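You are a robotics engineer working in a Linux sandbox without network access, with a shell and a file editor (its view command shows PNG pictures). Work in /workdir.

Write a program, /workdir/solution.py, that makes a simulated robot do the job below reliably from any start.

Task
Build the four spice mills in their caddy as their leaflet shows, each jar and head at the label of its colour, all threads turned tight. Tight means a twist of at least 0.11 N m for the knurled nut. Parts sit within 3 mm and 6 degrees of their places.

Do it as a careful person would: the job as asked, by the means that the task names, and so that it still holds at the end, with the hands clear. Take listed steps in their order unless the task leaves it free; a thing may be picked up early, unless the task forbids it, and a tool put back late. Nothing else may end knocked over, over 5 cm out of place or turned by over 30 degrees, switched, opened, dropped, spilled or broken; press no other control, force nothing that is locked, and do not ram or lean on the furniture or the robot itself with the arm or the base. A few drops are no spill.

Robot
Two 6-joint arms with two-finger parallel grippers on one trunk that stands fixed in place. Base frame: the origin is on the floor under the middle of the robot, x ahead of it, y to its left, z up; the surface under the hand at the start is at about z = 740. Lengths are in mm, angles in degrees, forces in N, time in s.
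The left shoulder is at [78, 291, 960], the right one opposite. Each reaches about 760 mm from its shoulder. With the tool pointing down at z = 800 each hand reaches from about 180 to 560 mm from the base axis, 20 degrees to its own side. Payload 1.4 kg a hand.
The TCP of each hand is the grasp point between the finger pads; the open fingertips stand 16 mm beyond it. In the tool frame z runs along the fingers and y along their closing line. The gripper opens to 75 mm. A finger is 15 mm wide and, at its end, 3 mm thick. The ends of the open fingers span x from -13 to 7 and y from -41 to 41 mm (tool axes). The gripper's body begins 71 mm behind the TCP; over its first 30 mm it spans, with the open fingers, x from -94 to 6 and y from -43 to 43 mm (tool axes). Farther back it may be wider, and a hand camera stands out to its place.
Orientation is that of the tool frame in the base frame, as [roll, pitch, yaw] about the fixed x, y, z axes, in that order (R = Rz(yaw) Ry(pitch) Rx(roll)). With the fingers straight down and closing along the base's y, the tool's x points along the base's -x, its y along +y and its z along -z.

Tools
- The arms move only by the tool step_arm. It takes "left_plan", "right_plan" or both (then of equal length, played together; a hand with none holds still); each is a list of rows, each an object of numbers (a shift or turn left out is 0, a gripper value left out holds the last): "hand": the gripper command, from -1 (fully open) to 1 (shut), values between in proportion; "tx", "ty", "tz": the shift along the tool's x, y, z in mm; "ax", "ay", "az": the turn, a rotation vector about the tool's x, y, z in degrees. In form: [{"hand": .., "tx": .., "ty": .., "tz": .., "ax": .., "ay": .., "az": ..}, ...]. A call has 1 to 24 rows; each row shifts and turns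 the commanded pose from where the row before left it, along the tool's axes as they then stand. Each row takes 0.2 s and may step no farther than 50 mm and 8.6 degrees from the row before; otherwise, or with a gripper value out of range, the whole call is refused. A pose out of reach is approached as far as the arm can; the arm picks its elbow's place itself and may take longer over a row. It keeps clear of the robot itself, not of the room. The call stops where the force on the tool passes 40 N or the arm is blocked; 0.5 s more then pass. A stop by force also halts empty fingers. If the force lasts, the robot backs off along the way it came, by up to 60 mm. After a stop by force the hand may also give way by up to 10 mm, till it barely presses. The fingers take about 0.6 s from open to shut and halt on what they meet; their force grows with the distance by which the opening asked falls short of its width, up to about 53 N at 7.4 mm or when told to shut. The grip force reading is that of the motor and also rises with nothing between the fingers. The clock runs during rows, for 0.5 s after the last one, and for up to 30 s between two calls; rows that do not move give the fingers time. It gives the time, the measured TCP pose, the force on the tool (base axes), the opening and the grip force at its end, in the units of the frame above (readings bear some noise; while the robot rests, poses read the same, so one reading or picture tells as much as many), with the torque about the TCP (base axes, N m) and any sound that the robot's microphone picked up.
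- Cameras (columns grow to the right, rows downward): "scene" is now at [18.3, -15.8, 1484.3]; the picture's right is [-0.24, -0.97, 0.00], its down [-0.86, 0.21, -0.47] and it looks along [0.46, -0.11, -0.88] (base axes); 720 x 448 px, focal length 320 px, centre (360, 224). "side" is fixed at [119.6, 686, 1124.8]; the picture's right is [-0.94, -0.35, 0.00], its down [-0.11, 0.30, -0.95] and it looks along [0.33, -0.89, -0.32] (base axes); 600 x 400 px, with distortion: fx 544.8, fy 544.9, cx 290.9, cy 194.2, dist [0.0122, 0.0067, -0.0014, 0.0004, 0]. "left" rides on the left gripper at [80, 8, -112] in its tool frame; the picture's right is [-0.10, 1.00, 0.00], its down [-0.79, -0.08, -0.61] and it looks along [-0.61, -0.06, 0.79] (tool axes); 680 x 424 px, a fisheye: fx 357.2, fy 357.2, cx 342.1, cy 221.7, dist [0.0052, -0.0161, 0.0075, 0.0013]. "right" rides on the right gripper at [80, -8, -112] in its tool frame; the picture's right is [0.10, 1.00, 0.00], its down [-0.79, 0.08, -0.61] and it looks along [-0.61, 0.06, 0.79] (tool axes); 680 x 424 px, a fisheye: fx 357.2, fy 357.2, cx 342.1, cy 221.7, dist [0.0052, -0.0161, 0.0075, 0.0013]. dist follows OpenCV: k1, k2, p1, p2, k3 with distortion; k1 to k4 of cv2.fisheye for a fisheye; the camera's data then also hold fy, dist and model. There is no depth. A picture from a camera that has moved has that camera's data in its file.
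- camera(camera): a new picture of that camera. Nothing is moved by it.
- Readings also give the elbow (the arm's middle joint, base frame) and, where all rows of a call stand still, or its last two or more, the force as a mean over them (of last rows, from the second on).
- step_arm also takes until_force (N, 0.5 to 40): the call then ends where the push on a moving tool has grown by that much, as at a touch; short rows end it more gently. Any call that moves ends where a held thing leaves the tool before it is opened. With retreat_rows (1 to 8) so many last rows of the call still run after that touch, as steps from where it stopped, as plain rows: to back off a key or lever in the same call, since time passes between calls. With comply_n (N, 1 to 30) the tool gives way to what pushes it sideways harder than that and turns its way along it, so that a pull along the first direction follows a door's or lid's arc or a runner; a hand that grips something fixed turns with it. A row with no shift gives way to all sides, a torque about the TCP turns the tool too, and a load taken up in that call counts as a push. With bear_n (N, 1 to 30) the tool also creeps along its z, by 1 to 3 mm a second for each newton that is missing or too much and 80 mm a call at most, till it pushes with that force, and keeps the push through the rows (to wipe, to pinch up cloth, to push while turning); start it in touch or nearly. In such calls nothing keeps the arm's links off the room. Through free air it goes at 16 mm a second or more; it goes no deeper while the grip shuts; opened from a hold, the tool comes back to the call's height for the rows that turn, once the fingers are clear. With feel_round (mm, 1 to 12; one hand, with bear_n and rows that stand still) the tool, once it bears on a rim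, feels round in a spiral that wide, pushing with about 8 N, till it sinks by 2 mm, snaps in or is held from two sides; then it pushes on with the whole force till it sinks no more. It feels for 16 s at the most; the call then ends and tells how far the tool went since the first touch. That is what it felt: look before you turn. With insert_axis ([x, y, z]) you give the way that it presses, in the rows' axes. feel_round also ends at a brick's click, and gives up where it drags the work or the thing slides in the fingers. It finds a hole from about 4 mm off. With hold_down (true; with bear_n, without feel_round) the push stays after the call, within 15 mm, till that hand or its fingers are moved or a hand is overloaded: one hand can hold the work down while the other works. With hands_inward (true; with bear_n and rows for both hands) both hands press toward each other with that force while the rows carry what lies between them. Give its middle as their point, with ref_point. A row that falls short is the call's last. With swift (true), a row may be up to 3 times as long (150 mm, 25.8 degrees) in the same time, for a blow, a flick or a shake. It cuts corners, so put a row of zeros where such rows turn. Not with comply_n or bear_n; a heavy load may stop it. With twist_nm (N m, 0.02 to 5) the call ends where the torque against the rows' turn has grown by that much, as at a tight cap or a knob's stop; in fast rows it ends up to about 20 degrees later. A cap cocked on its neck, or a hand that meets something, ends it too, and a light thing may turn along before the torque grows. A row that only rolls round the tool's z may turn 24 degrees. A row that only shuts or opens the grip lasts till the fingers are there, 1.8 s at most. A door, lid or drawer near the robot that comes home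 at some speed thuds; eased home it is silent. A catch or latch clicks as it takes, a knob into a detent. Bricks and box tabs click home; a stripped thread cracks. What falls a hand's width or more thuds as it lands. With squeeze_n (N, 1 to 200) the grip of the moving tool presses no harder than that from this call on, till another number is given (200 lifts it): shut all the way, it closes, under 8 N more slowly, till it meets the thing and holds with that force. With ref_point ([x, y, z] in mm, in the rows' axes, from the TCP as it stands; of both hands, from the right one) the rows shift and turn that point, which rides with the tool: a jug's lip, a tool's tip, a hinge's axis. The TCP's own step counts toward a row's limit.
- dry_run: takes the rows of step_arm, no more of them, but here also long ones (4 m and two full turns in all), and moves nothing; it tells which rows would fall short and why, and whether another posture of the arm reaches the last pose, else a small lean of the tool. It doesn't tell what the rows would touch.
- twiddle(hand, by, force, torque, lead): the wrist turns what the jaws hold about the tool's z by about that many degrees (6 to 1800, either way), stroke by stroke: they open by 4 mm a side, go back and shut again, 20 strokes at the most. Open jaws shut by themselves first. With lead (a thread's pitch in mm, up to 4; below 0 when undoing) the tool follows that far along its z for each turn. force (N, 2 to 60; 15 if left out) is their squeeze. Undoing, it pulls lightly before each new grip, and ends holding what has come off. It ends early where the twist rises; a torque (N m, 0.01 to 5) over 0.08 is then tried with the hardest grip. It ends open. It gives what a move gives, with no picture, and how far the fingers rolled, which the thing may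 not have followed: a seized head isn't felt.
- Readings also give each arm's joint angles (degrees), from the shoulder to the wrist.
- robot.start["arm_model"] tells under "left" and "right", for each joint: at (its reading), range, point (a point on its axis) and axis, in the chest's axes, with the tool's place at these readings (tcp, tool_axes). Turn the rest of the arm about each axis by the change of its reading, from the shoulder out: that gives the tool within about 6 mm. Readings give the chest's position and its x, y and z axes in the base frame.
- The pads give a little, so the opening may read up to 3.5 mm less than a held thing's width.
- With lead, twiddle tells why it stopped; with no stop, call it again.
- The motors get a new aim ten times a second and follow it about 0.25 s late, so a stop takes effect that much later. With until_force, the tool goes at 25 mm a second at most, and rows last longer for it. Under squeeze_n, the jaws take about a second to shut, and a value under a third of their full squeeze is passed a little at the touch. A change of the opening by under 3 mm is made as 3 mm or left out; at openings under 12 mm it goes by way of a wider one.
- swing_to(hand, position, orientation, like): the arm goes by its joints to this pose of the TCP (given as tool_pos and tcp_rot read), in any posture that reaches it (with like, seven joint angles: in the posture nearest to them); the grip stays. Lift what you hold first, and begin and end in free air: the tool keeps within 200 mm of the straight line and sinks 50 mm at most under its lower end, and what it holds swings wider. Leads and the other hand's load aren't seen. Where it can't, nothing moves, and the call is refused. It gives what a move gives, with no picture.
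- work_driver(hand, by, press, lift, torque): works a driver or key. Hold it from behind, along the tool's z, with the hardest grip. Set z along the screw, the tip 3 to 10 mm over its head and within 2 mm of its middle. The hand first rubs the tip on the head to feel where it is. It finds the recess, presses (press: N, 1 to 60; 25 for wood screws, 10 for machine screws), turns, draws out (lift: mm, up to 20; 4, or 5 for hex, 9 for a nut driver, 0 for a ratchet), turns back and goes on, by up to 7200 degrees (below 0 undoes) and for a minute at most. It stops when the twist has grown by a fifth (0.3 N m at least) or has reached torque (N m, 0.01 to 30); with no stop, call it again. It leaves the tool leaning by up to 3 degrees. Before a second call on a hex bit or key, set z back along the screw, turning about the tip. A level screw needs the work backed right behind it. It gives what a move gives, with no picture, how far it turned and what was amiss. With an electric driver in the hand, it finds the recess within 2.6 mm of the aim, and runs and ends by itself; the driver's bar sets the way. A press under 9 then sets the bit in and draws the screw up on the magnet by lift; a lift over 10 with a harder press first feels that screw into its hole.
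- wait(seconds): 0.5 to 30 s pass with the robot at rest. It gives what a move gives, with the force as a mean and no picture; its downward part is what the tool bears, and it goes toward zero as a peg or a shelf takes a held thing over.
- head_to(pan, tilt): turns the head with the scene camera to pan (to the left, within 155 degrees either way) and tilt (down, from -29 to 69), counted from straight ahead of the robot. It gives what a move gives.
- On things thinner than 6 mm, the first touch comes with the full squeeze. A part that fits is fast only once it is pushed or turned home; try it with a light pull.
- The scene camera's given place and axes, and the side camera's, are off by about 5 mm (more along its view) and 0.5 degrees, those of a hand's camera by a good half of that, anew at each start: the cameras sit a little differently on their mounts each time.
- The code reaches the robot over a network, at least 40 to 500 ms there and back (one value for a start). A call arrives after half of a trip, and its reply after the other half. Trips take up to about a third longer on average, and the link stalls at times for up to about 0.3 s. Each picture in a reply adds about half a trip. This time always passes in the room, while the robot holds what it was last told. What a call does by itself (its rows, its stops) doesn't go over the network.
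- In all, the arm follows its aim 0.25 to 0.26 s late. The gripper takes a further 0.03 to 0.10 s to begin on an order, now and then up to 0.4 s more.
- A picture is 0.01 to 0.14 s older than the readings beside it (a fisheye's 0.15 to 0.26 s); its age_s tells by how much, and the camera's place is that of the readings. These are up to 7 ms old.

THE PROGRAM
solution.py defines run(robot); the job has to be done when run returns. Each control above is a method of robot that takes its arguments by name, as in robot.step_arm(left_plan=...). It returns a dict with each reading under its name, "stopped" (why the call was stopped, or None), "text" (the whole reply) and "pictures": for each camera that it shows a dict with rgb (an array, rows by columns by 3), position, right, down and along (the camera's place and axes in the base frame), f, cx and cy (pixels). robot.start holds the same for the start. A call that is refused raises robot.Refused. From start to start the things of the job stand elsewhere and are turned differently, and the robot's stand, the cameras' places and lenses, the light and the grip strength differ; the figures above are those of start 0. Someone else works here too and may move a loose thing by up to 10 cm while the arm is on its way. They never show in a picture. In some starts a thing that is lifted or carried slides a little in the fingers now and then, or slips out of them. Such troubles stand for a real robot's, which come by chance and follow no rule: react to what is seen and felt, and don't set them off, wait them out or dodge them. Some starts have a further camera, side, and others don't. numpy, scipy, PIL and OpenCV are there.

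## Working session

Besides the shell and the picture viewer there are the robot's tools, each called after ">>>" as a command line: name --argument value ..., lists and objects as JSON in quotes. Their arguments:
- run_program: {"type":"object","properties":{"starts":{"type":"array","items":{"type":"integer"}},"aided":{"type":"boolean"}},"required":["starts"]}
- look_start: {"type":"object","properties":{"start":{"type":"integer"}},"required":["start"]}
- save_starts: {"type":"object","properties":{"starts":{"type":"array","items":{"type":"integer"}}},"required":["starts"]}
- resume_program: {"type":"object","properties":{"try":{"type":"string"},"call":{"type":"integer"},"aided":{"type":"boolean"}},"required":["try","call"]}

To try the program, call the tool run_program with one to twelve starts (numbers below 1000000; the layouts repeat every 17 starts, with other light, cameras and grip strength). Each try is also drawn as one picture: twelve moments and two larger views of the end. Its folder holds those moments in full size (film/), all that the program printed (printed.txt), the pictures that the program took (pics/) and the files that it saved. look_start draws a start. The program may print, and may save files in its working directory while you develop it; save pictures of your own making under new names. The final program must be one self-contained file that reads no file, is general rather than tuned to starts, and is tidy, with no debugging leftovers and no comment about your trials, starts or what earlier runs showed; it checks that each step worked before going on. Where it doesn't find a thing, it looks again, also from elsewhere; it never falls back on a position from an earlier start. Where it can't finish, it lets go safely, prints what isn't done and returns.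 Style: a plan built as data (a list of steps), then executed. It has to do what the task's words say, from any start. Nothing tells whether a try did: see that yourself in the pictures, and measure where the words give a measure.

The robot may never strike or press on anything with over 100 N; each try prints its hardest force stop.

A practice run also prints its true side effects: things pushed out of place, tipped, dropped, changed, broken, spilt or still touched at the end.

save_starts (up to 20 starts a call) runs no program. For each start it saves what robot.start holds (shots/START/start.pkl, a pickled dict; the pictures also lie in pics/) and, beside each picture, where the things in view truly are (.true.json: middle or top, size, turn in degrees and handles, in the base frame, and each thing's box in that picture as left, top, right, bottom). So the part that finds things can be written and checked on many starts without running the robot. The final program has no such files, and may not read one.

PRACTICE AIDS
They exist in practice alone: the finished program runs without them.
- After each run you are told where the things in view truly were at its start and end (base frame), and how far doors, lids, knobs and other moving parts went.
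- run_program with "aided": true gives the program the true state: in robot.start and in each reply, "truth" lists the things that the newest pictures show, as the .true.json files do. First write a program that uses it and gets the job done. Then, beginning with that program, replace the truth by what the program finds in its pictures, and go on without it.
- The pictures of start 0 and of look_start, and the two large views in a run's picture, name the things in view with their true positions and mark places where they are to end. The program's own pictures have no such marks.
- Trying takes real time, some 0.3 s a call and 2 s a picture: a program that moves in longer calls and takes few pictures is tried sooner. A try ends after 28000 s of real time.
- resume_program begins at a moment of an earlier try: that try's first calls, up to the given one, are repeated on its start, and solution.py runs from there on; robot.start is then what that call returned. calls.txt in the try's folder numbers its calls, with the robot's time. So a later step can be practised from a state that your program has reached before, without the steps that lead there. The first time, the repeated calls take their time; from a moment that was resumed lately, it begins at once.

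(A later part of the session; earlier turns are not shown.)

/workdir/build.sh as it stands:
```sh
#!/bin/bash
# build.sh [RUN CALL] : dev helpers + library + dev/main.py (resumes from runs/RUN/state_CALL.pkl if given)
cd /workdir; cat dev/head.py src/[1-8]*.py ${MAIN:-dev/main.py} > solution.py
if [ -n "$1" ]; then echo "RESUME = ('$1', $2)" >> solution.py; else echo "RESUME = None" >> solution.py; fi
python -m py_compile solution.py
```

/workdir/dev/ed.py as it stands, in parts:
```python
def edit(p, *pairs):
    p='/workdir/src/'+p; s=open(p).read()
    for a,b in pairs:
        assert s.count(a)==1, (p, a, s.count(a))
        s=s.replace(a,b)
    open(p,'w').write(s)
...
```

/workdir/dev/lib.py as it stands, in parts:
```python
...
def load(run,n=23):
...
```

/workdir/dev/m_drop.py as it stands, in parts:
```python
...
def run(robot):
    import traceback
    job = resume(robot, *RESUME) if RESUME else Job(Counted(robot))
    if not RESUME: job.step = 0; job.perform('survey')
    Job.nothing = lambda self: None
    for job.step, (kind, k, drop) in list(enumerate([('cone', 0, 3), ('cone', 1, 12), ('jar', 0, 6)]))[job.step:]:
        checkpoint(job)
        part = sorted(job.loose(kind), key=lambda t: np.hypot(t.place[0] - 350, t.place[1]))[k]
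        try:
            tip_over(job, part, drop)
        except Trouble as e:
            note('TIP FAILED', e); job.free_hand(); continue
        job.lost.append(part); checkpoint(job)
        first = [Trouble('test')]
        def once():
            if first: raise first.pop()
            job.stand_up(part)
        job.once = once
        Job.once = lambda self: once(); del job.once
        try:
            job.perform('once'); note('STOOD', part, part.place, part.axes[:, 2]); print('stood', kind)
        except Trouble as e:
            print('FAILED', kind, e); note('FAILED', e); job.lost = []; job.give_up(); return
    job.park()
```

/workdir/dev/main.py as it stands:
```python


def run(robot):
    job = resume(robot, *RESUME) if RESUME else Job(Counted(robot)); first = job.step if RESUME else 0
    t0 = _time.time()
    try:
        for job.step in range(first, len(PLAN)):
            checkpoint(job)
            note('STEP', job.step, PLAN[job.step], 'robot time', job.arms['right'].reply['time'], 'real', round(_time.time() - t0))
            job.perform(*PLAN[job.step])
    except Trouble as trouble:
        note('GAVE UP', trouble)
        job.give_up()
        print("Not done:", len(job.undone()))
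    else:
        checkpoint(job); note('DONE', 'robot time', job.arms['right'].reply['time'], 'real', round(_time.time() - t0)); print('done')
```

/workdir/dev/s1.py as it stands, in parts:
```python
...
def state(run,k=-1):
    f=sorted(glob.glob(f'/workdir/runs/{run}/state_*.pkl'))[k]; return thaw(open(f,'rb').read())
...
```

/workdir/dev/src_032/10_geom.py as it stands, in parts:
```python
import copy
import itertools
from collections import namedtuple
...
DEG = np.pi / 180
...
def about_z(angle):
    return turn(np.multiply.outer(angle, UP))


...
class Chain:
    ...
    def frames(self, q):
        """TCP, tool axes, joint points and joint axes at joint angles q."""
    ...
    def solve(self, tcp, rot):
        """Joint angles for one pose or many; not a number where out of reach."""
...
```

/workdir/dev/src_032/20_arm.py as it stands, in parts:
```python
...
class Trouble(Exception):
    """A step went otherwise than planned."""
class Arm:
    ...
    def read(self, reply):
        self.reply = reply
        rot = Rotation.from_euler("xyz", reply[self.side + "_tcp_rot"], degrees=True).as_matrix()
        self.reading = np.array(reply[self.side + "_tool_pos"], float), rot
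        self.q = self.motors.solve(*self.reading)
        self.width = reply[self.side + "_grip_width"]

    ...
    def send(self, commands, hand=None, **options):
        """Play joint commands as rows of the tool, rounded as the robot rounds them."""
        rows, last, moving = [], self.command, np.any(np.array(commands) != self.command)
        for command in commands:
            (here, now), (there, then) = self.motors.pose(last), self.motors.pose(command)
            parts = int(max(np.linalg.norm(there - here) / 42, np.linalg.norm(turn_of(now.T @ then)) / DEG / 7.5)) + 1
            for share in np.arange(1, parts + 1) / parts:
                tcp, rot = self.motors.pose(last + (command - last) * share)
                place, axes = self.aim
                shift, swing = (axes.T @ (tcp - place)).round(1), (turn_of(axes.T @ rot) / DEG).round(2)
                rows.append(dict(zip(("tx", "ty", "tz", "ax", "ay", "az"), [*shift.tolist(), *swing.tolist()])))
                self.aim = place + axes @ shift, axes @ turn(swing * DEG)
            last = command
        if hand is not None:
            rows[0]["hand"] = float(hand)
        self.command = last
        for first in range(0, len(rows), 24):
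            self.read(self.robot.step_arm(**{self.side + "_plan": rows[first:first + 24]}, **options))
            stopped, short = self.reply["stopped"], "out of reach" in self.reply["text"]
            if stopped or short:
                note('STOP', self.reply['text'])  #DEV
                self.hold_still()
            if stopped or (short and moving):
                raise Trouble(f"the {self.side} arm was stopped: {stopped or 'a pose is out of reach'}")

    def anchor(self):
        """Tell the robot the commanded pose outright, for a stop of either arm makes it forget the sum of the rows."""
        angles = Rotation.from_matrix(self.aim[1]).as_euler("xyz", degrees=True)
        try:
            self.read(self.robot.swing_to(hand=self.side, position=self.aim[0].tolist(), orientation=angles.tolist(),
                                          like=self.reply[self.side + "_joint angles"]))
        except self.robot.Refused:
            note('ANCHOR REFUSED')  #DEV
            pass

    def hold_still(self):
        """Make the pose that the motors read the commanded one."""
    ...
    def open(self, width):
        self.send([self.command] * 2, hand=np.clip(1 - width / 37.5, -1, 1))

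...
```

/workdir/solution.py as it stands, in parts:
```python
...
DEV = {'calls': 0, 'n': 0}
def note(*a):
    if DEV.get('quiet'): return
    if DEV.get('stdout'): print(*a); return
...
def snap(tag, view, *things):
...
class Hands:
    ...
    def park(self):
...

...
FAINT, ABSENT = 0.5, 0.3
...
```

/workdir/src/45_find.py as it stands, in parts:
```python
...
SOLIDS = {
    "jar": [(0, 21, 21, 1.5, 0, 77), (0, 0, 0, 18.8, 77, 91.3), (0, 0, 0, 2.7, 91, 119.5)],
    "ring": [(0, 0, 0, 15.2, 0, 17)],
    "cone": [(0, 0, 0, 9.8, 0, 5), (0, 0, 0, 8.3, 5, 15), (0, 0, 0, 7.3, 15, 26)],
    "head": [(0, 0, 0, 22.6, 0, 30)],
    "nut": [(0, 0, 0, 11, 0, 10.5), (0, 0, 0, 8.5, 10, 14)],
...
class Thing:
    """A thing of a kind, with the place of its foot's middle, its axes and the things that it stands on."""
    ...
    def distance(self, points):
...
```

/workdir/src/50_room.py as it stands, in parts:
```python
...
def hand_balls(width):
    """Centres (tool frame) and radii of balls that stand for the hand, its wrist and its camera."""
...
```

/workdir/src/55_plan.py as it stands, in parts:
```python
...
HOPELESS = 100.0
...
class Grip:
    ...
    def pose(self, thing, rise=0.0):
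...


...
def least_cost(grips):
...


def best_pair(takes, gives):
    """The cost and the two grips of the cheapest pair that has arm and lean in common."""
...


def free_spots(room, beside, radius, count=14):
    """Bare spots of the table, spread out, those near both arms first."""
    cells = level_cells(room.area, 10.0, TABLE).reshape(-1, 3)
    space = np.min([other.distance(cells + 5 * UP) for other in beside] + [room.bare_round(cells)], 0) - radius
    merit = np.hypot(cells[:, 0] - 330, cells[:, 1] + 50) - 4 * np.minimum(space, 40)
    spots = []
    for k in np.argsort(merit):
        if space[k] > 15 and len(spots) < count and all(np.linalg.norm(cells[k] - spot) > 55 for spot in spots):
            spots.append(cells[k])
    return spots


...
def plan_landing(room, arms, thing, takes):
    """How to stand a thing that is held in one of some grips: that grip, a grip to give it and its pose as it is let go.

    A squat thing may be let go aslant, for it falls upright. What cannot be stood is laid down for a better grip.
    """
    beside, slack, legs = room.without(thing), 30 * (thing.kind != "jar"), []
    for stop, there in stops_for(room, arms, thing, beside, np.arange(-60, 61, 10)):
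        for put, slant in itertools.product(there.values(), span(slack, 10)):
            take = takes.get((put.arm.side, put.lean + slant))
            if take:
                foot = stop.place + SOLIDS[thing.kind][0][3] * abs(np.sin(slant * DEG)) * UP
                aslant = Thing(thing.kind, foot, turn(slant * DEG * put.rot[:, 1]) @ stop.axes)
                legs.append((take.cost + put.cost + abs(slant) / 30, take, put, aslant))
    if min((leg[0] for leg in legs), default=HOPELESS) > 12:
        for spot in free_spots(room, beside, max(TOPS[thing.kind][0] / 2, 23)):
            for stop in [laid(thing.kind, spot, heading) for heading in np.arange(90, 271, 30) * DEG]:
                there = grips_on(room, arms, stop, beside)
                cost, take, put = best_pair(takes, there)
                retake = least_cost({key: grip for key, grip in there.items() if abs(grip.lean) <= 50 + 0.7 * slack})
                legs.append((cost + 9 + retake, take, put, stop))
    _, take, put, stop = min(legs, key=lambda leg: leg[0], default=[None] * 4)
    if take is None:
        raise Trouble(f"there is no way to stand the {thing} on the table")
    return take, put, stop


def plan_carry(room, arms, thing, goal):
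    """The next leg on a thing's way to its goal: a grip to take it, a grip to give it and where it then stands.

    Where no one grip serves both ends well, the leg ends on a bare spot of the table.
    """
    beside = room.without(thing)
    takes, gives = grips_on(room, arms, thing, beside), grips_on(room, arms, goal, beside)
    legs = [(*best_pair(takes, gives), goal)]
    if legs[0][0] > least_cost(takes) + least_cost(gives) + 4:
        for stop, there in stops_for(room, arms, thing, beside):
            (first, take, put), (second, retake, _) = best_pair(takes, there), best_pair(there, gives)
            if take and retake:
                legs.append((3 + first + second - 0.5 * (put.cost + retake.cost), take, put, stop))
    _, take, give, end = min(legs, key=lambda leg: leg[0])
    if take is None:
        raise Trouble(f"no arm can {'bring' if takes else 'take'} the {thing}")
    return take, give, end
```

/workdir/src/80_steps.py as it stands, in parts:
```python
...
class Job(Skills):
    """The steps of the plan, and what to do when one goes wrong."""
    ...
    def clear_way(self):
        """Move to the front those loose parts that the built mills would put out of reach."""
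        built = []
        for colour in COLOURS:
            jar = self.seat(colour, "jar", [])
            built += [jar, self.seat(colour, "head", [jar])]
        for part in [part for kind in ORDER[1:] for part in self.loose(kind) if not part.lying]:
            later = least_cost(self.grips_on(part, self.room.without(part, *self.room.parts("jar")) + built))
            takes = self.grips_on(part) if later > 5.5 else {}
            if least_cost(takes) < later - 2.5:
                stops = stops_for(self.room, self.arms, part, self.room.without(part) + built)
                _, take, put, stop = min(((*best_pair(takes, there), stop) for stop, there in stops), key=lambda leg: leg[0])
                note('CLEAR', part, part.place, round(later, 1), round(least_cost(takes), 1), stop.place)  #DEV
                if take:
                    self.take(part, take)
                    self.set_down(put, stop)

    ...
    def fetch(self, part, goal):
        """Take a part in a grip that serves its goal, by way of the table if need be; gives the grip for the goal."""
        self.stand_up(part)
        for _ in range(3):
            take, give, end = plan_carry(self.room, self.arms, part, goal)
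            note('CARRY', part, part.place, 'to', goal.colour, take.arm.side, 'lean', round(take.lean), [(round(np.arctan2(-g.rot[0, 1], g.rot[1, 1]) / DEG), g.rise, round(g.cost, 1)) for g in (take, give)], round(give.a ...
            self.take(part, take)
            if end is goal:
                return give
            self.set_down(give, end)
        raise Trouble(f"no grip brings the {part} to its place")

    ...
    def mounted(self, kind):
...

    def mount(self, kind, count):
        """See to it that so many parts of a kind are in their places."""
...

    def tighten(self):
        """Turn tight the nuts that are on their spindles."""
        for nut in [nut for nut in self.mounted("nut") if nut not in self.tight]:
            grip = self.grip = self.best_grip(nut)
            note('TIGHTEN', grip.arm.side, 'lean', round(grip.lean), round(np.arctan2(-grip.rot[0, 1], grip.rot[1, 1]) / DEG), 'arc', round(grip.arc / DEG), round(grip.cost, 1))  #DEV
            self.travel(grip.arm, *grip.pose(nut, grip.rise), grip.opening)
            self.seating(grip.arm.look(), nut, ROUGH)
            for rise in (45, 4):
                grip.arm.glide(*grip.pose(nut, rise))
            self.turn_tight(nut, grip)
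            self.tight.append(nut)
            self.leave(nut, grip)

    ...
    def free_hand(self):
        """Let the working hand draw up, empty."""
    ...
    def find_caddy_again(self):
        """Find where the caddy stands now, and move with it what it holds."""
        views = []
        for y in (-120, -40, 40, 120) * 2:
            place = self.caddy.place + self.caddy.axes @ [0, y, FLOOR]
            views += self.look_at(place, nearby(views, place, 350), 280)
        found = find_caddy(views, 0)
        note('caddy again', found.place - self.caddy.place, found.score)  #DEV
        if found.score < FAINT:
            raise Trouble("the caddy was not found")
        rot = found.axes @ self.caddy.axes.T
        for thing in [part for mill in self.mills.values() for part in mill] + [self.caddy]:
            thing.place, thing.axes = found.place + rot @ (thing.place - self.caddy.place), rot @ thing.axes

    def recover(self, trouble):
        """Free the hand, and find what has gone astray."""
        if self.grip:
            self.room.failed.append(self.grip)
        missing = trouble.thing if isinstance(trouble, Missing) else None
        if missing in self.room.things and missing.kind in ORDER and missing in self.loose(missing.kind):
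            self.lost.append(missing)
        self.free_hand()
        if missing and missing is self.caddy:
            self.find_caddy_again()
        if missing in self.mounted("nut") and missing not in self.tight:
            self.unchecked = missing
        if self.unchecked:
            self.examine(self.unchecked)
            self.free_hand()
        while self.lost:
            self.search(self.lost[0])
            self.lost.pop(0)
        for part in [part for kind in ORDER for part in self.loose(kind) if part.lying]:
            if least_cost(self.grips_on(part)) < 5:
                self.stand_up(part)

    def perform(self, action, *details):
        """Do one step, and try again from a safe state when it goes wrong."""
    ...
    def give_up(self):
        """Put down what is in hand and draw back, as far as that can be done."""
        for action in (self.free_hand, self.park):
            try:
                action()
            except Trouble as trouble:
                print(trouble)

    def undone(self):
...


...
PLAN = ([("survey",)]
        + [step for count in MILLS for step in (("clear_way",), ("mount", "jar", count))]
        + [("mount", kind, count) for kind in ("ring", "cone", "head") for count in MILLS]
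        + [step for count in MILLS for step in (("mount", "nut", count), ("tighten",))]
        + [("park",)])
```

```bash
cd /workdir/dev && cat > /tmp/e.py <<'EOF'
from ed import *
edit('20_arm.py',
('''            self.read(self.robot.step_arm(**{self.side + "_plan": rows[first:first + 24]}, **options))
            stopped, short = self.reply["stopped"], "out of reach" in self.reply["text"]
''','''            try:
                self.read(self.robot.step_arm(**{self.side + "_plan": rows[first:first + 24]}, **options))
                stopped, short = self.reply["stopped"], "out of reach" in self.reply["text"]
            except self.robot.Refused as refusal:
                stopped, short = f"refused: {refusal}", False
'''),
('''        try:
            self.read(self.robot.swing_to(hand=self.side, position=self.aim[0].tolist(), orientation=angles.tolist(),
                                          like=self.reply[self.side + "_joint angles"]))
        except self.robot.Refused:
            note('ANCHOR REFUSED')  #DEV
            pass
''','''        with contextlib.suppress(self.robot.Refused):
            self.read(self.robot.swing_to(hand=self.side, position=self.aim[0].tolist(), orientation=angles.tolist(),
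                                          like=self.reply[self.side + "_joint angles"]))
'''))
edit('10_geom.py',('import copy\n','import contextlib\nimport copy\n'))
edit('80_steps.py',
('''                _, take, put, stop = min(((*best_pair(takes, there), stop) for stop, there in stops), key=lambda leg: leg[0])
                note('CLEAR', part, part.place, round(later, 1), round(least_cost(takes), 1), stop.place)  #DEV
''','''                _, take, put, stop = cheapest((*best_pair(takes, there), stop) for stop, there in stops)
                note('CLEAR', part, part.place, round(later, 1), round(least_cost(takes), 1), stop and stop.place)  #DEV
'''),
('''    def tighten(self):
        """Turn tight the nuts that are on their spindles."""
''','''    def tighten(self, count):
        """See to it that so many nuts are on their spindles and tight."""
        self.mount("nut", count)
'''),
('("tighten",))]','("tighten", count))]'),
('''        if found.score < FAINT:
            raise Trouble("the caddy was not found")
        rot = found.axes @ self.caddy.axes.T
''','''        if found.score < FAINT:
            raise Trouble("the caddy was not found")
        rot = found.axes @ self.caddy.axes.T
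'''),
('''        if missing and missing is self.caddy:
            self.find_caddy_again()
        if missing in self.mounted("nut") and missing not in self.tight:
            self.unchecked = missing
''','''        if missing in self.mounted("nut") and missing not in self.tight:
            self.unchecked = missing
        if missing not in (None, self.unchecked) and (missing.supports or missing is self.caddy):
            self.find_caddy_again()
'''),
('''        for action in (self.free_hand, self.park):
            try:
                action()
            except Trouble as trouble:
                print(trouble)
''','''        for _ in range(3):
            try:
                self.free_hand()
                self.park()
                return
            except Trouble as trouble:
                print(trouble)
'''))
edit('55_plan.py',
('''def free_spots(room''','''def cheapest(legs):
    """Of some legs, each a cost, two grips and an end, the one that costs least."""
    return min(legs, key=lambda leg: leg[0], default=(HOPELESS, None, None, None))


def free_spots(room'''),
('if min((leg[0] for leg in legs), default=HOPELESS) > 12:','if cheapest(legs)[0] > 12:'),
('min(legs, key=lambda leg: leg[0], default=[None] * 4)','cheapest(legs)'),
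('''    _, take, give, end = min(legs, key=lambda leg: leg[0])
''','''    _, take, give, end = cheapest(legs)
'''))
EOF
PYTHONPATH=. python /tmp/e.py; cat > ../src/90_run.py <<'EOF'


def run(robot):
    job = Job(robot)
    try:
        for step in PLAN:
            job.perform(*step)
    except Exception as trouble:
        print(f"Giving up: {trouble}")
        job.give_up()
        print("Not done:", ", ".join(job.undone()) or "drawing the hands back")
    else:
        print("All four mills are built and their nuts are tight.")
EOF
cat > final.py <<'EOF'
# final.py : the clean solution.py (no DEV lines)
import glob
text = open('/workdir/dev/doc.txt').read() + ''.join(open(f).read() for f in sorted(glob.glob('/workdir/src/[1-9]*.py')))
lines = [l for l in text.split('\n') if '#DEV' not in l]
text = '\n'.join(lines)
while '\n\n\n\n' in text: text = text.replace('\n\n\n\n', '\n\n\n')
assert 'DEV' not in text and 'note(' not in text and 'snap(' not in text
compile(text, 'solution.py', 'exec')
open('/workdir/solution.py', 'w').write(text)
print(len(lines), 'lines')
EOF
cat > doc.txt <<'EOF'
"""Build the four spice mills in their caddy: jars, rings, cones, heads and nuts, in the leaflet's order.

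The hand cameras first look round the table; from these views the arms are calibrated and all things are found by their
outlines. Each part is then taken and brought to its seat under the hand's camera, and looked at once it is let go.
The nuts are turned down stroke by stroke till the twist rises. PLAN, at the end, lists the steps.
"""
EOF
cd .. && MAIN=dev/m_drop.py ./build.sh && echo built
```

```text
built
```

```bash
cd /workdir && python - <<'EOF'
p='dev/m_drop.py'; s=open(p).read()
s=s.replace("""    job.park()
""","""    for step in PLAN[1:9]: job.perform(*step)
    job.find_caddy_again()
    job.park()
""")
open(p,'w').write(s)
EOF
MAIN=dev/m_drop.py ./build.sh && tail -8 solution.py
```

```text
        try:
            job.perform('once'); note('STOOD', part, part.place, part.axes[:, 2]); print('stood', kind)
        except Trouble as e:
            print('FAILED', kind, e); note('FAILED', e); job.lost = []; job.give_up(); return
    for step in PLAN[1:9]: job.perform(*step)
    job.find_caddy_again()
    job.park()
RESUME = None
```

>>> run_program --starts '[0,2,13,7,14,8]'

```text
start 0: the program ran to its end; ended at 1305 s after 591 calls; force stops 0; side effects: none; picture: runs/035_start0/film.png
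truly, at the start (base frame, mm): sea salt mill jar middle [302.0, 121.0, 800.0], turned 19.0 degrees; grinding ring middle [317.0, -74.0, 748.0], turned 53.0 degrees; grinding cone middle [381.0, 158.0, 753.0], turned 89.0 degrees; blue mill head middle [507.0, -449.0, 755.0], turned 173.0 degrees; pink salt mill jar middle [440.0, 61.0, 800.0], turned 29.0 degrees; grinding ring middle [293.0, -205.0, 748.0], turned 17.0 degrees; grinding cone middle [387.0, -94.0, 753.0], turned -2.0 degrees; red mill head middle [327.0, -434.0, 755.0], turned -162.0 degrees; pepper mill jar middle [486.0, 155.0, 800.0], turned 94.0 degrees; grinding ring middle [366.0, -200.0, 748.0], turned -107.0 degrees; grinding cone middle [383.0, -154.0, 753.0], turned -85.0 degrees; black mill head middle [300.0, -509.0, 755.0], turned -161.0 degrees; dill seed mill jar middle [315.0, 30.0, 800.0], turned -5.0 degrees; grinding ring middle [351.0, -328.0, 748.0], turned 72.0 degrees; grinding cone middle [345.0, -263.0, 753.0], turned -92.0 degrees; green mill head middle [433.0, -404.0, 755.0], turned -177.0 degrees
truly, at the end (base frame, mm): sea salt mill jar middle [475.0, -60.0, 812.0], turned 0.0 degrees; grinding ring middle [317.0, -74.0, 748.0], turned 53.0 degrees; grinding cone middle [286.0, -32.0, 753.0], turned -41.0 degrees; blue mill head middle [507.0, -449.0, 755.0], turned 173.0 degrees; pink salt mill jar middle [476.0, -137.0, 812.0], turned 0.0 degrees; grinding ring middle [293.0, -205.0, 748.0], turned 17.0 degrees; grinding cone middle [538.0, 72.0, 753.0], turned 68.0 degrees; red mill head middle [327.0, -434.0, 755.0], turned -162.0 degrees; pepper mill jar middle [475.0, -216.0, 812.0], turned 91.0 degrees; grinding ring middle [366.0, -200.0, 748.0], turned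 -107.0 degrees; grinding cone middle [383.0, -154.0, 753.0], turned -85.0 degrees; black mill head middle [300.0, -509.0, 755.0], turned -161.0 degrees; dill seed mill jar middle [475.0, -294.0, 812.0], turned 1.0 degrees; grinding ring middle [351.0, -328.0, 748.0], turned 72.0 degrees; grinding cone middle [345.0, -263.0, 753.0], turned -92.0 degrees; green mill head middle [434.0, -399.0, 755.0], turned -177.0 degrees
once: test
stood cone
once: test
once: the cone has slipped out
stood cone
once: test
stood jar
mount: the cone is not where it was

start 2: the program ran to its end; ended at 1044 s after 485 calls; force stops 0; side effects: none; picture: runs/035_start2/film.png
truly, at the start (base frame, mm): sea salt mill jar middle [369.0, 230.0, 800.0], turned -165.0 degrees; grinding ring middle [497.0, 143.0, 748.0], turned -157.0 degrees; grinding cone middle [538.0, 33.0, 753.0], turned -177.0 degrees; blue mill head middle [450.0, -376.0, 755.0], turned 143.0 degrees; pink salt mill jar middle [411.0, 152.0, 800.0], turned 157.0 degrees; grinding ring middle [320.0, -44.0, 748.0], turned 82.0 degrees; grinding cone middle [314.0, 9.0, 753.0], turned -162.0 degrees; red mill head middle [345.0, -249.0, 755.0], turned -139.0 degrees; pepper mill jar middle [551.0, 221.0, 800.0], turned 40.0 degrees; grinding ring middle [278.0, 204.0, 748.0], turned 2.0 degrees; grinding cone middle [374.0, 73.0, 753.0], turned -110.0 degrees; black mill head middle [333.0, -391.0, 755.0], turned 69.0 degrees; dill seed mill jar middle [303.0, 73.0, 800.0], turned -88.0 degrees; grinding ring middle [385.0, -177.0, 748.0], turned -67.0 degrees; grinding cone middle [317.0, -176.0, 753.0], turned -3.0 degrees; green mill head middle [470.0, -295.0, 755.0], turned -81.0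 degrees
truly, at the end (base frame, mm): sea salt mill jar middle [474.0, 41.0, 812.0], turned 180.0 degrees; grinding ring middle [497.0, 143.0, 748.0], turned -157.0 degrees; grinding cone middle [287.0, -218.0, 753.0], turned 114.0 degrees; blue mill head middle [450.0, -376.0, 755.0], turned 143.0 degrees; pink salt mill jar middle [474.0, -38.0, 812.0], turned 91.0 degrees; grinding ring middle [320.0, -44.0, 748.0], turned 82.0 degrees; grinding cone middle [394.0, 29.0, 753.0], turned -128.0 degrees; red mill head middle [345.0, -249.0, 755.0], turned -139.0 degrees; pepper mill jar middle [475.0, -116.0, 812.0], turned 0.0 degrees; grinding ring middle [278.0, 204.0, 748.0], turned 2.0 degrees; grinding cone middle [395.0, -299.0, 753.0], turned 170.0 degrees; black mill head middle [333.0, -391.0, 755.0], turned 69.0 degrees; dill seed mill jar middle [475.0, -194.0, 812.0], turned -90.0 degrees; grinding ring middle [385.0, -177.0, 748.0], turned -67.0 degrees; grinding cone middle [317.0, -176.0, 753.0], turned -3.0 degrees; green mill head middle [470.0, -295.0, 755.0], turned -81.0 degrees
once: test
once: the left arm was stopped: stopped in row 1 (left hand): the held thing left the tool; the commanded pose is now the measured one
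stood cone
once: test
once: the green jar has swung in the fingers
once: a pose lies out of the right arm's reach
stood jar

start 13: the program ran to its end; ended at 957 s after 423 calls; force stops 0; side effects: none; picture: runs/035_start13/film.png
truly, at the start (base frame, mm): sea salt mill jar middle [327.0, 194.0, 800.0], turned -111.0 degrees; grinding ring middle [632.0, 240.0, 748.0], turned -9.0 degrees; grinding cone middle [540.0, -83.0, 753.0], turned 27.0 degrees; blue mill head middle [564.0, -415.0, 755.0], turned -89.0 degrees; pink salt mill jar middle [445.0, 77.0, 800.0], turned -57.0 degrees; grinding ring middle [294.0, 62.0, 748.0], turned 54.0 degrees; grinding cone middle [453.0, 199.0, 753.0], turned -161.0 degrees; red mill head middle [317.0, -276.0, 755.0], turned -171.0 degrees; pepper mill jar middle [484.0, 147.0, 800.0], turned -1.0 degrees; grinding ring middle [338.0, -181.0, 748.0], turned -62.0 degrees; grinding cone middle [352.0, 11.0, 753.0], turned -97.0 degrees; black mill head middle [323.0, -357.0, 755.0], turned -65.0 degrees; dill seed mill jar middle [365.0, 102.0, 800.0], turned -80.0 degrees; grinding ring middle [442.0, -412.0, 748.0], turned 104.0 degrees; grinding cone middle [355.0, -95.0, 753.0], turned -143.0 degrees; green mill head middle [413.0, -344.0, 755.0], turned 58.0 degrees
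truly, at the end (base frame, mm): sea salt mill jar middle [475.0, -11.0, 812.0], turned -90.0 degrees; grinding ring middle [632.0, 240.0, 748.0], turned -9.0 degrees; grinding cone middle [324.0, -41.0, 753.0], turned 82.0 degrees; blue mill head middle [564.0, -415.0, 755.0], turned -89.0 degrees; pink salt mill jar middle [474.0, -89.0, 812.0], turned -90.0 degrees; grinding ring middle [294.0, 62.0, 748.0], turned 54.0 degrees; grinding cone middle [453.0, 199.0, 753.0], turned -161.0 degrees; red mill head middle [317.0, -276.0, 755.0], turned -171.0 degrees; pepper mill jar middle [475.0, -167.0, 812.0], turned 0.0 degrees; grinding ring middle [338.0, -181.0, 748.0], turned -62.0 degrees; grinding cone middle [390.0, 43.0, 753.0], turned -65.0 degrees; black mill head middle [323.0, -357.0, 755.0], turned -65.0 degrees; dill seed mill jar middle [475.0, -245.0, 812.0], turned 179.0 degrees; grinding ring middle [442.0, -412.0, 748.0], turned 104.0 degrees; grinding cone middle [355.0, -95.0, 753.0], turned -143.0 degrees; green mill head middle [413.0, -344.0, 755.0], turned 58.0 degrees
once: test
stood cone
mount: the nut is not where it was

start 7: the program ran to its end; ended at 1202 s after 545 calls; force stops 0; side effects: none; picture: runs/035_start7/film.png
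truly, at the start (base frame, mm): sea salt mill jar middle [295.0, 196.0, 800.0], turned -137.0 degrees; grinding ring middle [377.0, -160.0, 748.0], turned -5.0 degrees; grinding cone middle [530.0, 168.0, 753.0], turned 139.0 degrees; blue mill head middle [613.0, -415.0, 755.0], turned -100.0 degrees; pink salt mill jar middle [528.0, 102.0, 800.0], turned -168.0 degrees; grinding ring middle [459.0, 102.0, 748.0], turned 60.0 degrees; grinding cone middle [290.0, -176.0, 753.0], turned -180.0 degrees; red mill head middle [276.0, -356.0, 755.0], turned -8.0 degrees; pepper mill jar middle [635.0, 143.0, 800.0], turned -9.0 degrees; grinding ring middle [338.0, -305.0, 748.0], turned -172.0 degrees; grinding cone middle [541.0, -134.0, 753.0], turned 103.0 degrees; black mill head middle [321.0, -437.0, 755.0], turned 112.0 degrees; dill seed mill jar middle [369.0, 104.0, 800.0], turned 120.0 degrees; grinding ring middle [380.0, -253.0, 748.0], turned 93.0 degrees; grinding cone middle [306.0, -236.0, 753.0], turned 22.0 degrees; green mill head middle [436.0, -352.0, 755.0], turned -50.0 degrees
truly, at the end (base frame, mm): sea salt mill jar middle [474.0, -9.0, 812.0], turned -90.0 degrees; grinding ring middle [377.0, -160.0, 748.0], turned -5.0 degrees; grinding cone middle [530.0, 168.0, 753.0], turned 139.0 degrees; blue mill head middle [613.0, -415.0, 755.0], turned -100.0 degrees; pink salt mill jar middle [475.0, -88.0, 812.0], turned 179.0 degrees; grinding ring middle [459.0, 102.0, 748.0], turned 60.0 degrees; grinding cone middle [373.0, -1.0, 753.0], turned 175.0 degrees; red mill head middle [276.0, -356.0, 755.0], turned -8.0 degrees; pepper mill jar middle [475.0, -166.0, 812.0], turned -90.0 degrees; grinding ring middle [338.0, -305.0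, 748.0], turned -172.0 degrees; grinding cone middle [373.0, 182.0, 753.0], turned -148.0 degrees; black mill head middle [321.0, -437.0, 755.0], turned 112.0 degrees; dill seed mill jar middle [476.0, -244.0, 812.0], turned 90.0 degrees; grinding ring middle [380.0, -253.0, 748.0], turned 93.0 degrees; grinding cone middle [306.0, -236.0, 753.0], turned 22.0 degrees; green mill head middle [436.0, -352.0, 755.0], turned -50.0 degrees
once: test
stood cone
once: test
stood cone
once: test
stood jar
mount: the left arm was stopped: stopped in row 6 (left hand): the held thing left the tool; the commanded pose is now the measured one

start 14: the program ran to its end; ended at 483 s after 203 calls; force stops 0; side effects: none; picture: runs/035_start14/film.png
truly, at the start (base frame, mm): sea salt mill jar middle [320.0, 226.0, 800.0], turned -96.0 degrees; grinding ring middle [505.0, 207.0, 748.0], turned 92.0 degrees; grinding cone middle [280.0, 125.0, 753.0], turned -161.0 degrees; blue mill head middle [516.0, -405.0, 755.0], turned -70.0 degrees; pink salt mill jar middle [440.0, 166.0, 800.0], turned -14.0 degrees; grinding ring middle [295.0, 19.0, 748.0], turned 4.0 degrees; grinding cone middle [433.0, 228.0, 753.0], turned 175.0 degrees; red mill head middle [348.0, -222.0, 755.0], turned 12.0 degrees; pepper mill jar middle [632.0, 222.0, 800.0], turned -57.0 degrees; grinding ring middle [319.0, -38.0, 748.0], turned -80.0 degrees; grinding cone middle [523.0, -313.0, 753.0], turned 99.0 degrees; black mill head middle [362.0, -393.0, 755.0], turned 2.0 degrees; dill seed mill jar middle [351.0, 150.0, 800.0], turned -79.0 degrees; grinding ring middle [340.0, -138.0, 748.0], turned -99.0 degrees; grinding cone middle [541.0, -243.0, 753.0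], turned -30.0 degrees; green mill head middle [435.0, -289.0, 755.0], turned -75.0 degrees
truly, at the end (base frame, mm): sea salt mill jar middle [320.0, 226.0, 800.0], turned -96.0 degrees; grinding ring middle [505.0, 207.0, 748.0], turned 92.0 degrees; grinding cone middle [398.0, -21.0, 749.0], turned 61.0 degrees; blue mill head middle [516.0, -405.0, 755.0], turned -70.0 degrees; pink salt mill jar middle [440.0, 166.0, 800.0], turned -14.0 degrees; grinding ring middle [295.0, 19.0, 748.0], turned 4.0 degrees; grinding cone middle [435.0, 264.0, 749.0], turned -45.0 degrees; red mill head middle [348.0, -222.0, 755.0], turned 12.0 degrees; pepper mill jar middle [632.0, 222.0, 800.0], turned -57.0 degrees; grinding ring middle [319.0, -38.0, 748.0], turned -80.0 degrees; grinding cone middle [523.0, -313.0, 753.0], turned 99.0 degrees; black mill head middle [362.0, -393.0, 755.0], turned 2.0 degrees; dill seed mill jar middle [351.0, 150.0, 800.0], turned -79.0 degrees; grinding ring middle [340.0, -138.0, 748.0], turned -99.0 degrees; grinding cone middle [541.0, -243.0, 753.0], turned -30.0 degrees; green mill head middle [435.0, -289.0, 755.0], turned -75.0 degrees
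once: test
once: the right arm was stopped: a pose is out of reach
once: the right arm was stopped: a pose is out of reach
once: the right arm was stopped: a pose is out of reach
once: the right arm was stopped: a pose is out of reach
once: the right arm was stopped: a pose is out of reach
once: the right arm was stopped: a pose is out of reach
FAILED cone the right arm was stopped: a pose is out of reach
the right arm was stopped: a pose is out of reach
the right arm was stopped: a pose is out of reach
the right arm was stopped: a pose is out of reach

start 8: the program ran to its end; ended at 980 s after 450 calls; force stops 0; side effects: none; picture: runs/035_start8/film.png
truly, at the start (base frame, mm): sea salt mill jar middle [302.0, 111.0, 800.0], turned -84.0 degrees; grinding ring middle [321.0, 217.0, 748.0], turned 81.0 degrees; grinding cone middle [431.0, 180.0, 753.0], turned -174.0 degrees; blue mill head middle [480.0, -359.0, 755.0], turned 22.0 degrees; pink salt mill jar middle [446.0, 123.0, 800.0], turned -99.0 degrees; grinding ring middle [248.0, 211.0, 748.0], turned 30.0 degrees; grinding cone middle [327.0, -343.0, 753.0], turned -36.0 degrees; red mill head middle [285.0, -292.0, 755.0], turned -90.0 degrees; pepper mill jar middle [503.0, 203.0, 800.0], turned -77.0 degrees; grinding ring middle [249.0, -150.0, 748.0], turned 178.0 degrees; grinding cone middle [488.0, 38.0, 753.0], turned 105.0 degrees; black mill head middle [256.0, -358.0, 755.0], turned 100.0 degrees; dill seed mill jar middle [294.0, 38.0, 800.0], turned -2.0 degrees; grinding ring middle [320.0, -172.0, 748.0], turned -85.0 degrees; grinding cone middle [293.0, -31.0, 753.0], turned 115.0 degrees; green mill head middle [348.0, -282.0, 755.0], turned 10.0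 degrees
truly, at the end (base frame, mm): sea salt mill jar middle [425.0, 40.0, 812.0], turned -91.0 degrees; grinding ring middle [321.0, 217.0, 748.0], turned 81.0 degrees; grinding cone middle [274.0, -190.0, 753.0], turned 149.0 degrees; blue mill head middle [480.0, -359.0, 755.0], turned 22.0 degrees; pink salt mill jar middle [424.0, -37.0, 812.0], turned -90.0 degrees; grinding ring middle [248.0, 211.0, 748.0], turned 30.0 degrees; grinding cone middle [327.0, -343.0, 753.0], turned -36.0 degrees; red mill head middle [285.0, -292.0, 755.0], turned -90.0 degrees; pepper mill jar middle [425.0, -117.0, 812.0], turned -90.0 degrees; grinding ring middle [249.0, -150.0, 748.0], turned 178.0 degrees; grinding cone middle [245.0, -85.0, 753.0], turned 137.0 degrees; black mill head middle [256.0, -358.0, 755.0], turned 100.0 degrees; dill seed mill jar middle [424.0, -195.0, 812.0], turned 0.0 degrees; grinding ring middle [320.0, -172.0, 748.0], turned -85.0 degrees; grinding cone middle [314.0, -233.0, 753.0], turned -2.0 degrees; green mill head middle [348.0, -282.0, 755.0], turned 10.0 degrees
once: test
stood cone
once: test
stood jar
```

```bash
cd /workdir/runs && grep -H "caddy again" 035_start*/log.txt; grep -H "TIP FAILED" 035_start*/log.txt; grep -vE "^(left|right|chest|head|time)" 035_start14/log.txt | sed -n '/TIP/,$p' | cut -c1-230 | head -70
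```

```text
035_start0/log.txt:[589] caddy again [  1.91 -77.16  -1.07] 0.7004686522558704
035_start13/log.txt:[421] caddy again [-2.55  0.96 -1.01] 0.5946464046735831
035_start2/log.txt:[484] caddy again [-0.22 -0.28 -1.06] 0.8286190431531306
035_start7/log.txt:[544] caddy again [-2.84  0.1  -0.73] 0.7052216092835064
035_start8/log.txt:[449] caddy again [  0.52 -78.43  -0.96] 0.7492352597590152
035_start13/log.txt:[165] TIP FAILED the nut is not where it was
035_start13/log.txt:[173] TIP FAILED the nut is not where it was
035_start14/log.txt:[100] TIP FAILED a pose lies out of the right arm's reach
035_start2/log.txt:[170] TIP FAILED a pose lies out of the right arm's reach
035_start8/log.txt:[173] TIP FAILED a pose lies out of the left arm's reach
[87] TIP cone [293.75 120.5  740.  ] 3.7 [387.25 -15.25 749.  ] -23 40.0
[89] spot cone [0.3  1.06 0.27] 0.0 1.34
[89] neighbours [('jar', 1.08), ('jar', 0.71)]
[91] spot cone [-0.74  0.23  0.82] -0.0 1.27
[93] take miss [ 0.32  0.8   0.13  0.05 -1.09  1.38] F[-0.5 -0.7  0.9] Mz0.04 w32.4 g0.0 
[94] shut F[-0.7 -1.1  4.8] Mz0.03 w13.8 g21.0 
[95] lifted [15.35  0.   30.76] F[ 1.2 -0.1 -2.9] Mz0.01 w13.5 g21.7 
[98] load cone [ 0.4   0.05 -0.41] [-0.03 -0.27 -0.  ] 1.3 13.5
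[100] TIP FAILED a pose lies out of the right arm's reach
[102] TIP cone [448.75 222.   740.  ] 4.1 [427.25 244.75 749.  ] 30 40.0
[106] spot cone [2.05 0.11 0.91] -0.0 1.1
[106] neighbours [('jar', 0.92), ('ring', 1.8)]
[108] spot cone [-0.49  0.14 -0.22] -0.0 1.05
[110] spot cone [ 0.88 -0.57  0.06] 0.0 1.0
[112] take miss [0.31 0.12 1.16 0.17 0.13 0.  ] F[ 0.3 -0.3  2. ] Mz0.0 w31.6 g0.1 
[113] shut F[-1.6  1.3  2.5] Mz-0.02 w13.8 g21.3 
[115] lifted [15.12  0.   29.77] F[ 0.1 -1.  -2.1] Mz0.06 w13.8 g20.2 
[118] load cone [-0.09  0.44  0.9 ] [ 0.04  0.45 -0.  ] 1.43 13.8
[121] TROUBLE test
[132] candidate cone [302.75  29.5  740.  ] [0. 0. 1.] 0.32 2
[134] candidate cone [507.5   96.25 740.  ] [0. 0. 1.] 0.21 3
[136] candidate cone [554.75 323.5  740.  ] [0. 0. 1.] 0.37 5
[144] candidate cone [386.2  336.42 748.47] [0.96 0.   0.29] 0.55 5
[153] candidate cone [480.45 332.41 749.13] [ 0.82 -0.31 -0.48] 0.34 8
[163] candidate cone [465.85 360.44 748.53] [-0.58 -0.81 -0.08] 0.36 11
[178] STOP time: 460.3
[179] TROUBLE the right arm was stopped: a pose is out of reach
[181] STOP time: 463.1
[182] TROUBLE the right arm was stopped: a pose is out of reach
[184] STOP time: 465.8
the right forearm leant on something, up to 4 N
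[185] TROUBLE the right arm was stopped: a pose is out of reach
[187] STOP time: 468.6
[188] TROUBLE the right arm was stopped: a pose is out of reach
[190] STOP time: 471.3
[191] TROUBLE the right arm was stopped: a pose is out of reach
[193] STOP time: 474.1
[194] TROUBLE the right arm was stopped: a pose is out of reach
[194] FAILED the right arm was stopped: a pose is out of reach
[196] STOP time: 476.9
[199] STOP time: 479.6
[202] STOP time: 482.4
```

```bash
cd /workdir/runs && sed -n '/\[178\] STOP/,/\[182\] TROUBLE/p' 035_start14/log.txt | grep -v "^left" | cut -c1-250; sed -n '170,184p' 035_start14/calls.txt | cut -c1-200; ls 035_start14/film
```

```text
[178] STOP time: 460.3
right_tool_pos: [103.2, 201.1, 953.5]
right_tcp_rot: [-178.8, 39.0, -147.3]
right_ft_force: [0.7, -4.7, -1.5]
right_moment: [-0.03, 0.04, 0.04]
right_grip_width: 74.5
right_grasp_force: 0.0
right_joint angles: [92.2, 39.5, 0.0, 60.8, 58.6, 123.5, 53.5]
right_elbow: [53.1, -111.9, 1164.0]
right hand out of reach, approached as far as the arm can: row 21 (row 21: the arm would meet the other arm; short by 5.0 mm and 0.0 degrees)
right joints allow a turn about the tool's z of: [60.0, 0.0]
chest position: [-0.0, 0.1, 960.1]
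chest axes: [[1.0, 0.0, 0.0], [0.0, 1.0, 0.0], [0.0, 0.0, 1.0]]
head pan, tilt: [-9.2, 62.2]
[179] TROUBLE the right arm was stopped: a pose is out of reach
[181] STOP time: 463.1
right_tool_pos: [103.9, 200.6, 957.5]
right_tcp_rot: [-178.8, 39.0, -147.4]
right_ft_force: [1.7, -4.4, -1.5]
right_moment: [0.04, 0.0, 0.02]
right_grip_width: 74.5
right_grasp_force: 0.1
right_joint angles: [92.1, 39.4, 0.0, 59.9, 59.5, 123.5, 53.5]
right_elbow: [53.2, -112.1, 1164.0]
right hand out of reach, approached as far as the arm can: row 2 (row 2: the arm would meet the other arm; short by 6.0 mm and 0.0 degrees)
right joints allow a turn about the tool's z of: [60.0, 0.0]
chest position: [-0.0, 0.1, 960.1]
chest axes: [[1.0, 0.0, 0.0], [0.0, 1.0, 0.0], [0.0, 0.0, 1.0]]
head pan, tilt: [-9.2, 62.2]
[182] TROUBLE the right arm was stopped: a pose is out of reach
170 437.9 s camera
171 443.4 s step_arm
172 446.2 s step_arm
173 446.3 s camera
174 451.8 s step_arm
175 451.9 s camera
176 455.3 s step_arm
177 455.4 s camera
178 460.3 s step_arm
179 461.1 s swing_to
180 462.1 s step_arm
181 463.1 s step_arm
182 463.9 s swing_to
183 464.9 s step_arm
184 465.8 s step_arm
00_0s.png
01_21s.png
02_41s.png
03_71s.png
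04_92s.png
05_139s.png
06_172s.png
07_231s.png
08_278s.png
09_352s.png
10_417s.png
11_483s.png
```

```bash
cd /workdir/runs && grep -E "TIP|RIGHT|ASIDE|TROUBLE|STOOD|candidate|shut|load cone|CARRY|TIGHT" 035_start0/log.txt | cut -c1-170 | head -70
```

```text
[83] TIP cone [375.25 -95.25 740.  ] 3.4 [ 283. -368.  749.] -15 40.0
[90] shut F[-0.5  0.6  1.8] Mz-0.07 w13.7 g21.8 
[94] load cone [ 0.55  0.52 -0.47] [0.05 0.63 0.  ] 1.39 13.7
[97] TROUBLE test
[111] candidate cone [ 471. -398.  740.] [0. 0. 1.] 0.32 4
[114] candidate cone [ 312.5  -288.25  740.  ] [0. 0. 1.] 0.3 4
[117] candidate cone [ 281.75 -387.25  740.  ] [0. 0. 1.] 0.27 5
[125] candidate cone [ 293.06 -377.9   749.74] [ 0.97 -0.22 -0.12] 1.09 7
[125] RIGHT cone [ 293.06 -377.9   749.74] -13 right lean 70 40.0 8.5 1.4 [533.   82.  744.9] False -4
[133] shut F[0.8 0.8 4. ] Mz-0.07 w14.1 g20.0 
[138] load cone [-0.81  0.23  0.88] [-0.04 -5.31 -0.  ] 1.32 14.1
[140] load cone [0.07 1.12 0.84] [-0.03  1.82  0.  ] 1.8 14.1
[142] load cone [-0.03 -0.11  0.28] [-0.02  0.6  -0.  ] 1.59 14.1
[148] STOOD cone [533.  82. 740.] [0. 0. 1.]
[148] TIP cone [368.75 157.5  740.  ] 4.1 [ 313. -138.  749.] 38 40.0
[158] shut F[2.4 2.2 0.4] Mz0.07 w13.7 g21.9 
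[163] load cone [ 0.16  0.14 -0.38] [0.02 0.17 0.  ] 1.06 13.7
[166] TROUBLE test
[178] candidate cone [367.5 139.  740. ] [0. 0. 1.] 0.28 2
[180] candidate cone [ 303.25 -124.5   740.  ] [0. 0. 1.] 0.36 5
[183] candidate cone [ 406.75 -268.75  740.  ] [0. 0. 1.] 0.34 5
[195] candidate cone [ 310.77 -114.44  750.2 ] [ 0.88  0.46 -0.11] 1.15 7
[195] RIGHT cone [ 310.77 -114.44  750.2 ] 28 right lean 70 40.0 5.6 1.4 [363.  -48.  744.9] False -4
[204] shut F[ 0.6 -0.1  4.8] Mz0.05 w13.9 g21.1 
[208] load cone [ 1.6   0.23 -0.35] [-0.01  1.34  0.  ] 1.25 13.4
[210] TROUBLE the cone has slipped out
[223] candidate cone [ 360.5  -157.25  740.  ] [0. 0. 1.] 0.29 4
[225] candidate cone [ 458.25 -367.75  740.  ] [0. 0. 1.] 0.25 3
[231] candidate cone [328.75 181.75 740.  ] [0. 0. 1.] 0.15 2
[242] candidate cone [378.49 -45.61 750.64] [ 0.99  0.05 -0.12] 1.12 7
[242] RIGHT cone [378.49 -45.61 750.64] 3 right lean 110 110 3.4 1.7 [ 363.   -110.93  750.27] True 90
[249] shut F[-1.5 -0.6  4.3] Mz0.04 w16.0 g25.6 
[253] load cone [ 0.13  0.22 -1.27] [-0.    3.25 -0.  ] 1.27 16.0
[255] load cone [ 0.02  0.12 -0.18] [-0.02  0.58  0.  ] 1.25 16.0
[262] RIGHT cone [ 363.   -110.93  750.27] 90 left lean -50 -20.0 3.5 1.6 [273.  -28.  744.9] False -1
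[274] shut F[0.3 1.3 2.5] Mz0.0 w14.1 g25.8 
[276] TIGHT WAY -1.9 least 15.3 at 69 of 72
[279] load cone [-0.19  0.07 -0.42] [0.03 0.13 0.  ] 1.64 14.1
[281] load cone [ 0.03 -0.09 -0.14] [ 0.01 -0.12 -0.  ] 1.44 14.1
[287] STOOD cone [273. -28. 740.] [0. 0. 1.]
[287] TIP green jar [303.    28.75 740.  ] 13.7 [383.48  96.35 762.5 ] 91 50.0
[287] TIGHT WAY -1.1 least 14.2 at 2 of 78
[297] shut F[ 2.2 -0.6 -0.2] Mz-0.07 w44.7 g27.1 
[299] TIGHT WAY -1.2 least 21.7 at 104 of 107
[308] TROUBLE test
[323] candidate jar [429.75 203.   740.  ] [0. 0. 1.] 0.3 5
[326] candidate jar [360.5 202.5 740. ] [0. 0. 1.] 0.27 6
[328] candidate jar [444.75 270.5  740.  ] [0. 0. 1.] 0.18 7
[335] candidate jar [384.79  92.23 763.79] [-0.01  1.    0.  ] 1.05 10
[335] RIGHT green jar [384.79  92.23 763.79] 90 left lean -50 -50.0 2.9 8.4 [623. 252. 740.] False -30
[346] shut F[2.8 0.5 0.2] Mz-0.04 w44.7 g26.1 
[348] TIGHT WAY -7.1 least 16.9 at 54 of 78
[362] STOOD green jar [623. 252. 740.] [0. 0. 1.]
[362] CARRY red jar [427.75  59.5  740.  ] to red right lean 15 [(29, 65.0, 0.1), (0, 65.0, 0.1)] 180 
[377] shut F[-0.7  1.3 -0.1] Mz-0.01 w44.7 g27.3 
[398] CARRY blue jar [290.5  120.25 740.  ] to blue right lean 5 [(18, 65.0, 0.3), (0, 65.0, 0.4)] 180 
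[398] TIGHT WAY -4.0 least 18.6 at 63 of 67
[409] shut F[1.8 2.2 0.1] Mz0.03 w45.1 g26.4 
[411] TIGHT WAY -6.0 least 18.0 at 62 of 67
[430] CARRY black jar [474.25 154.   740.  ] to black left lean 10 [(3, 65.0, 0.1), (-30, 65.0, 0.0)] 180 [343.  22. 740.]
[430] TIGHT WAY -0.1 least 20.0 at 0 of 53
[434] TROUBLE the cone is not where it was
[447] candidate cone [525.75  71.5  740.  ] [0. 0. 1.] 1.18 4
[447] CARRY black jar [474.06 154.4  739.27] to black left lean 10 [(-87, 65.0, 0.6), (-30, 65.0, 0.0)] 180 [343.  22. 740.]
[447] TIGHT WAY -1.1 least 19.8 at 120 of 123
[456] shut F[-0.5  1.1  2.6] Mz-0.02 w44.7 g31.9 
[472] CARRY black jar [343.  22. 740.] to black right lean 5 [(60, 65.0, 0.1), (0, 65.0, 0.3)] 180 
[484] shut F[4.5 3.1 0.1] Mz0.01 w44.7 g26.0 
[505] CARRY green jar [623. 252. 740.] to green left lean 55 [(60, 85.0, 7.3), (-60, 85.0, 3.2)] 180 [ 313. -138.  740.]
[519] shut F[ 5.2 -2.6 -0.8] Mz0.04 w44.7 g26.8 
```

```bash
cd /workdir/dev && cat > ma.py <<'EOF'
from s1 import *
SOLIDS['arm']=[(130,130,0,0,0,450)]
for run in sorted(glob.glob('/workdir/runs/03[25]_start*')):
    j=state(run.split('/')[-1],1); T=pickle.load(open(run+'/trace.pkl','rb')); best=[]
    for side,call,q0,c0,q1,c1,cmds,*_ in T:
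        a=j.arms[side]; o=1 if side=='left' else -1
        mate=Thing('arm',(60,-300*o,860),about_z(-o*40*DEG))
        for c in cmds[::3].tolist()+[cmds[-1]]:
            tcp,rot=a.motors.pose(np.array(c)); 
            if tcp[1]*o>-20: continue
            b=hand_balls(75); best.append((round((mate.distance(tcp+b[:,:3]@rot.T)-b[:,3]).min()),call,side))
    print(run[-11:],sorted(best)[:1])
a=j.arms['right']; rot=Rotation.from_euler('xyz',[-178.8,39,-147.3],degrees=True).as_matrix(); b=hand_balls(75)
print((Thing('arm',(60,300,860),about_z(40*DEG)).distance(np.array([103.2,201.1,953.5])+b[:,:3]@rot.T)-b[:,3]).min())
print(j.arms['left'].chain.frames(j.arms['left'].chain.solve(*j.arms['left'].aside))[2])
EOF
python ma.py
```

```text
032_start34 [(199, 215, 'right')]
032_start35 [(212, 347, 'right')]
032_start37 [(263, 51, 'left')]
032_start42 [(95, 327, 'right')]
032_start47 [(189, 72, 'right')]
032_start48 [(187, 74, 'right')]
032_start53 [(115, 403, 'right')]
032_start55 [(104, 71, 'right')]
032_start56 [(168, 412, 'right')]
032_start57 [(183, 93, 'right')]
032_start58 [(220, 199, 'left')]
032_start60 [(263, 51, 'left')]
/035_start0 [(206, 278, 'left')]
035_start13 [(189, 74, 'right')]
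035_start14 [(186, 71, 'right')]
/035_start2 [(137, 74, 'right')]
/035_start7 [(172, 122, 'left')]
/035_start8 [(104, 78, 'right')]
42.08001708984375
[[  58.83  299.43  916.92]
 [  73.3   312.06  958.19]
 [  53.04  299.28 1221.12]
 [ 245.32  459.18 1253.92]
 [ 288.97  494.41 1191.51]
 [ 268.25  472.56 1147.97]]
```

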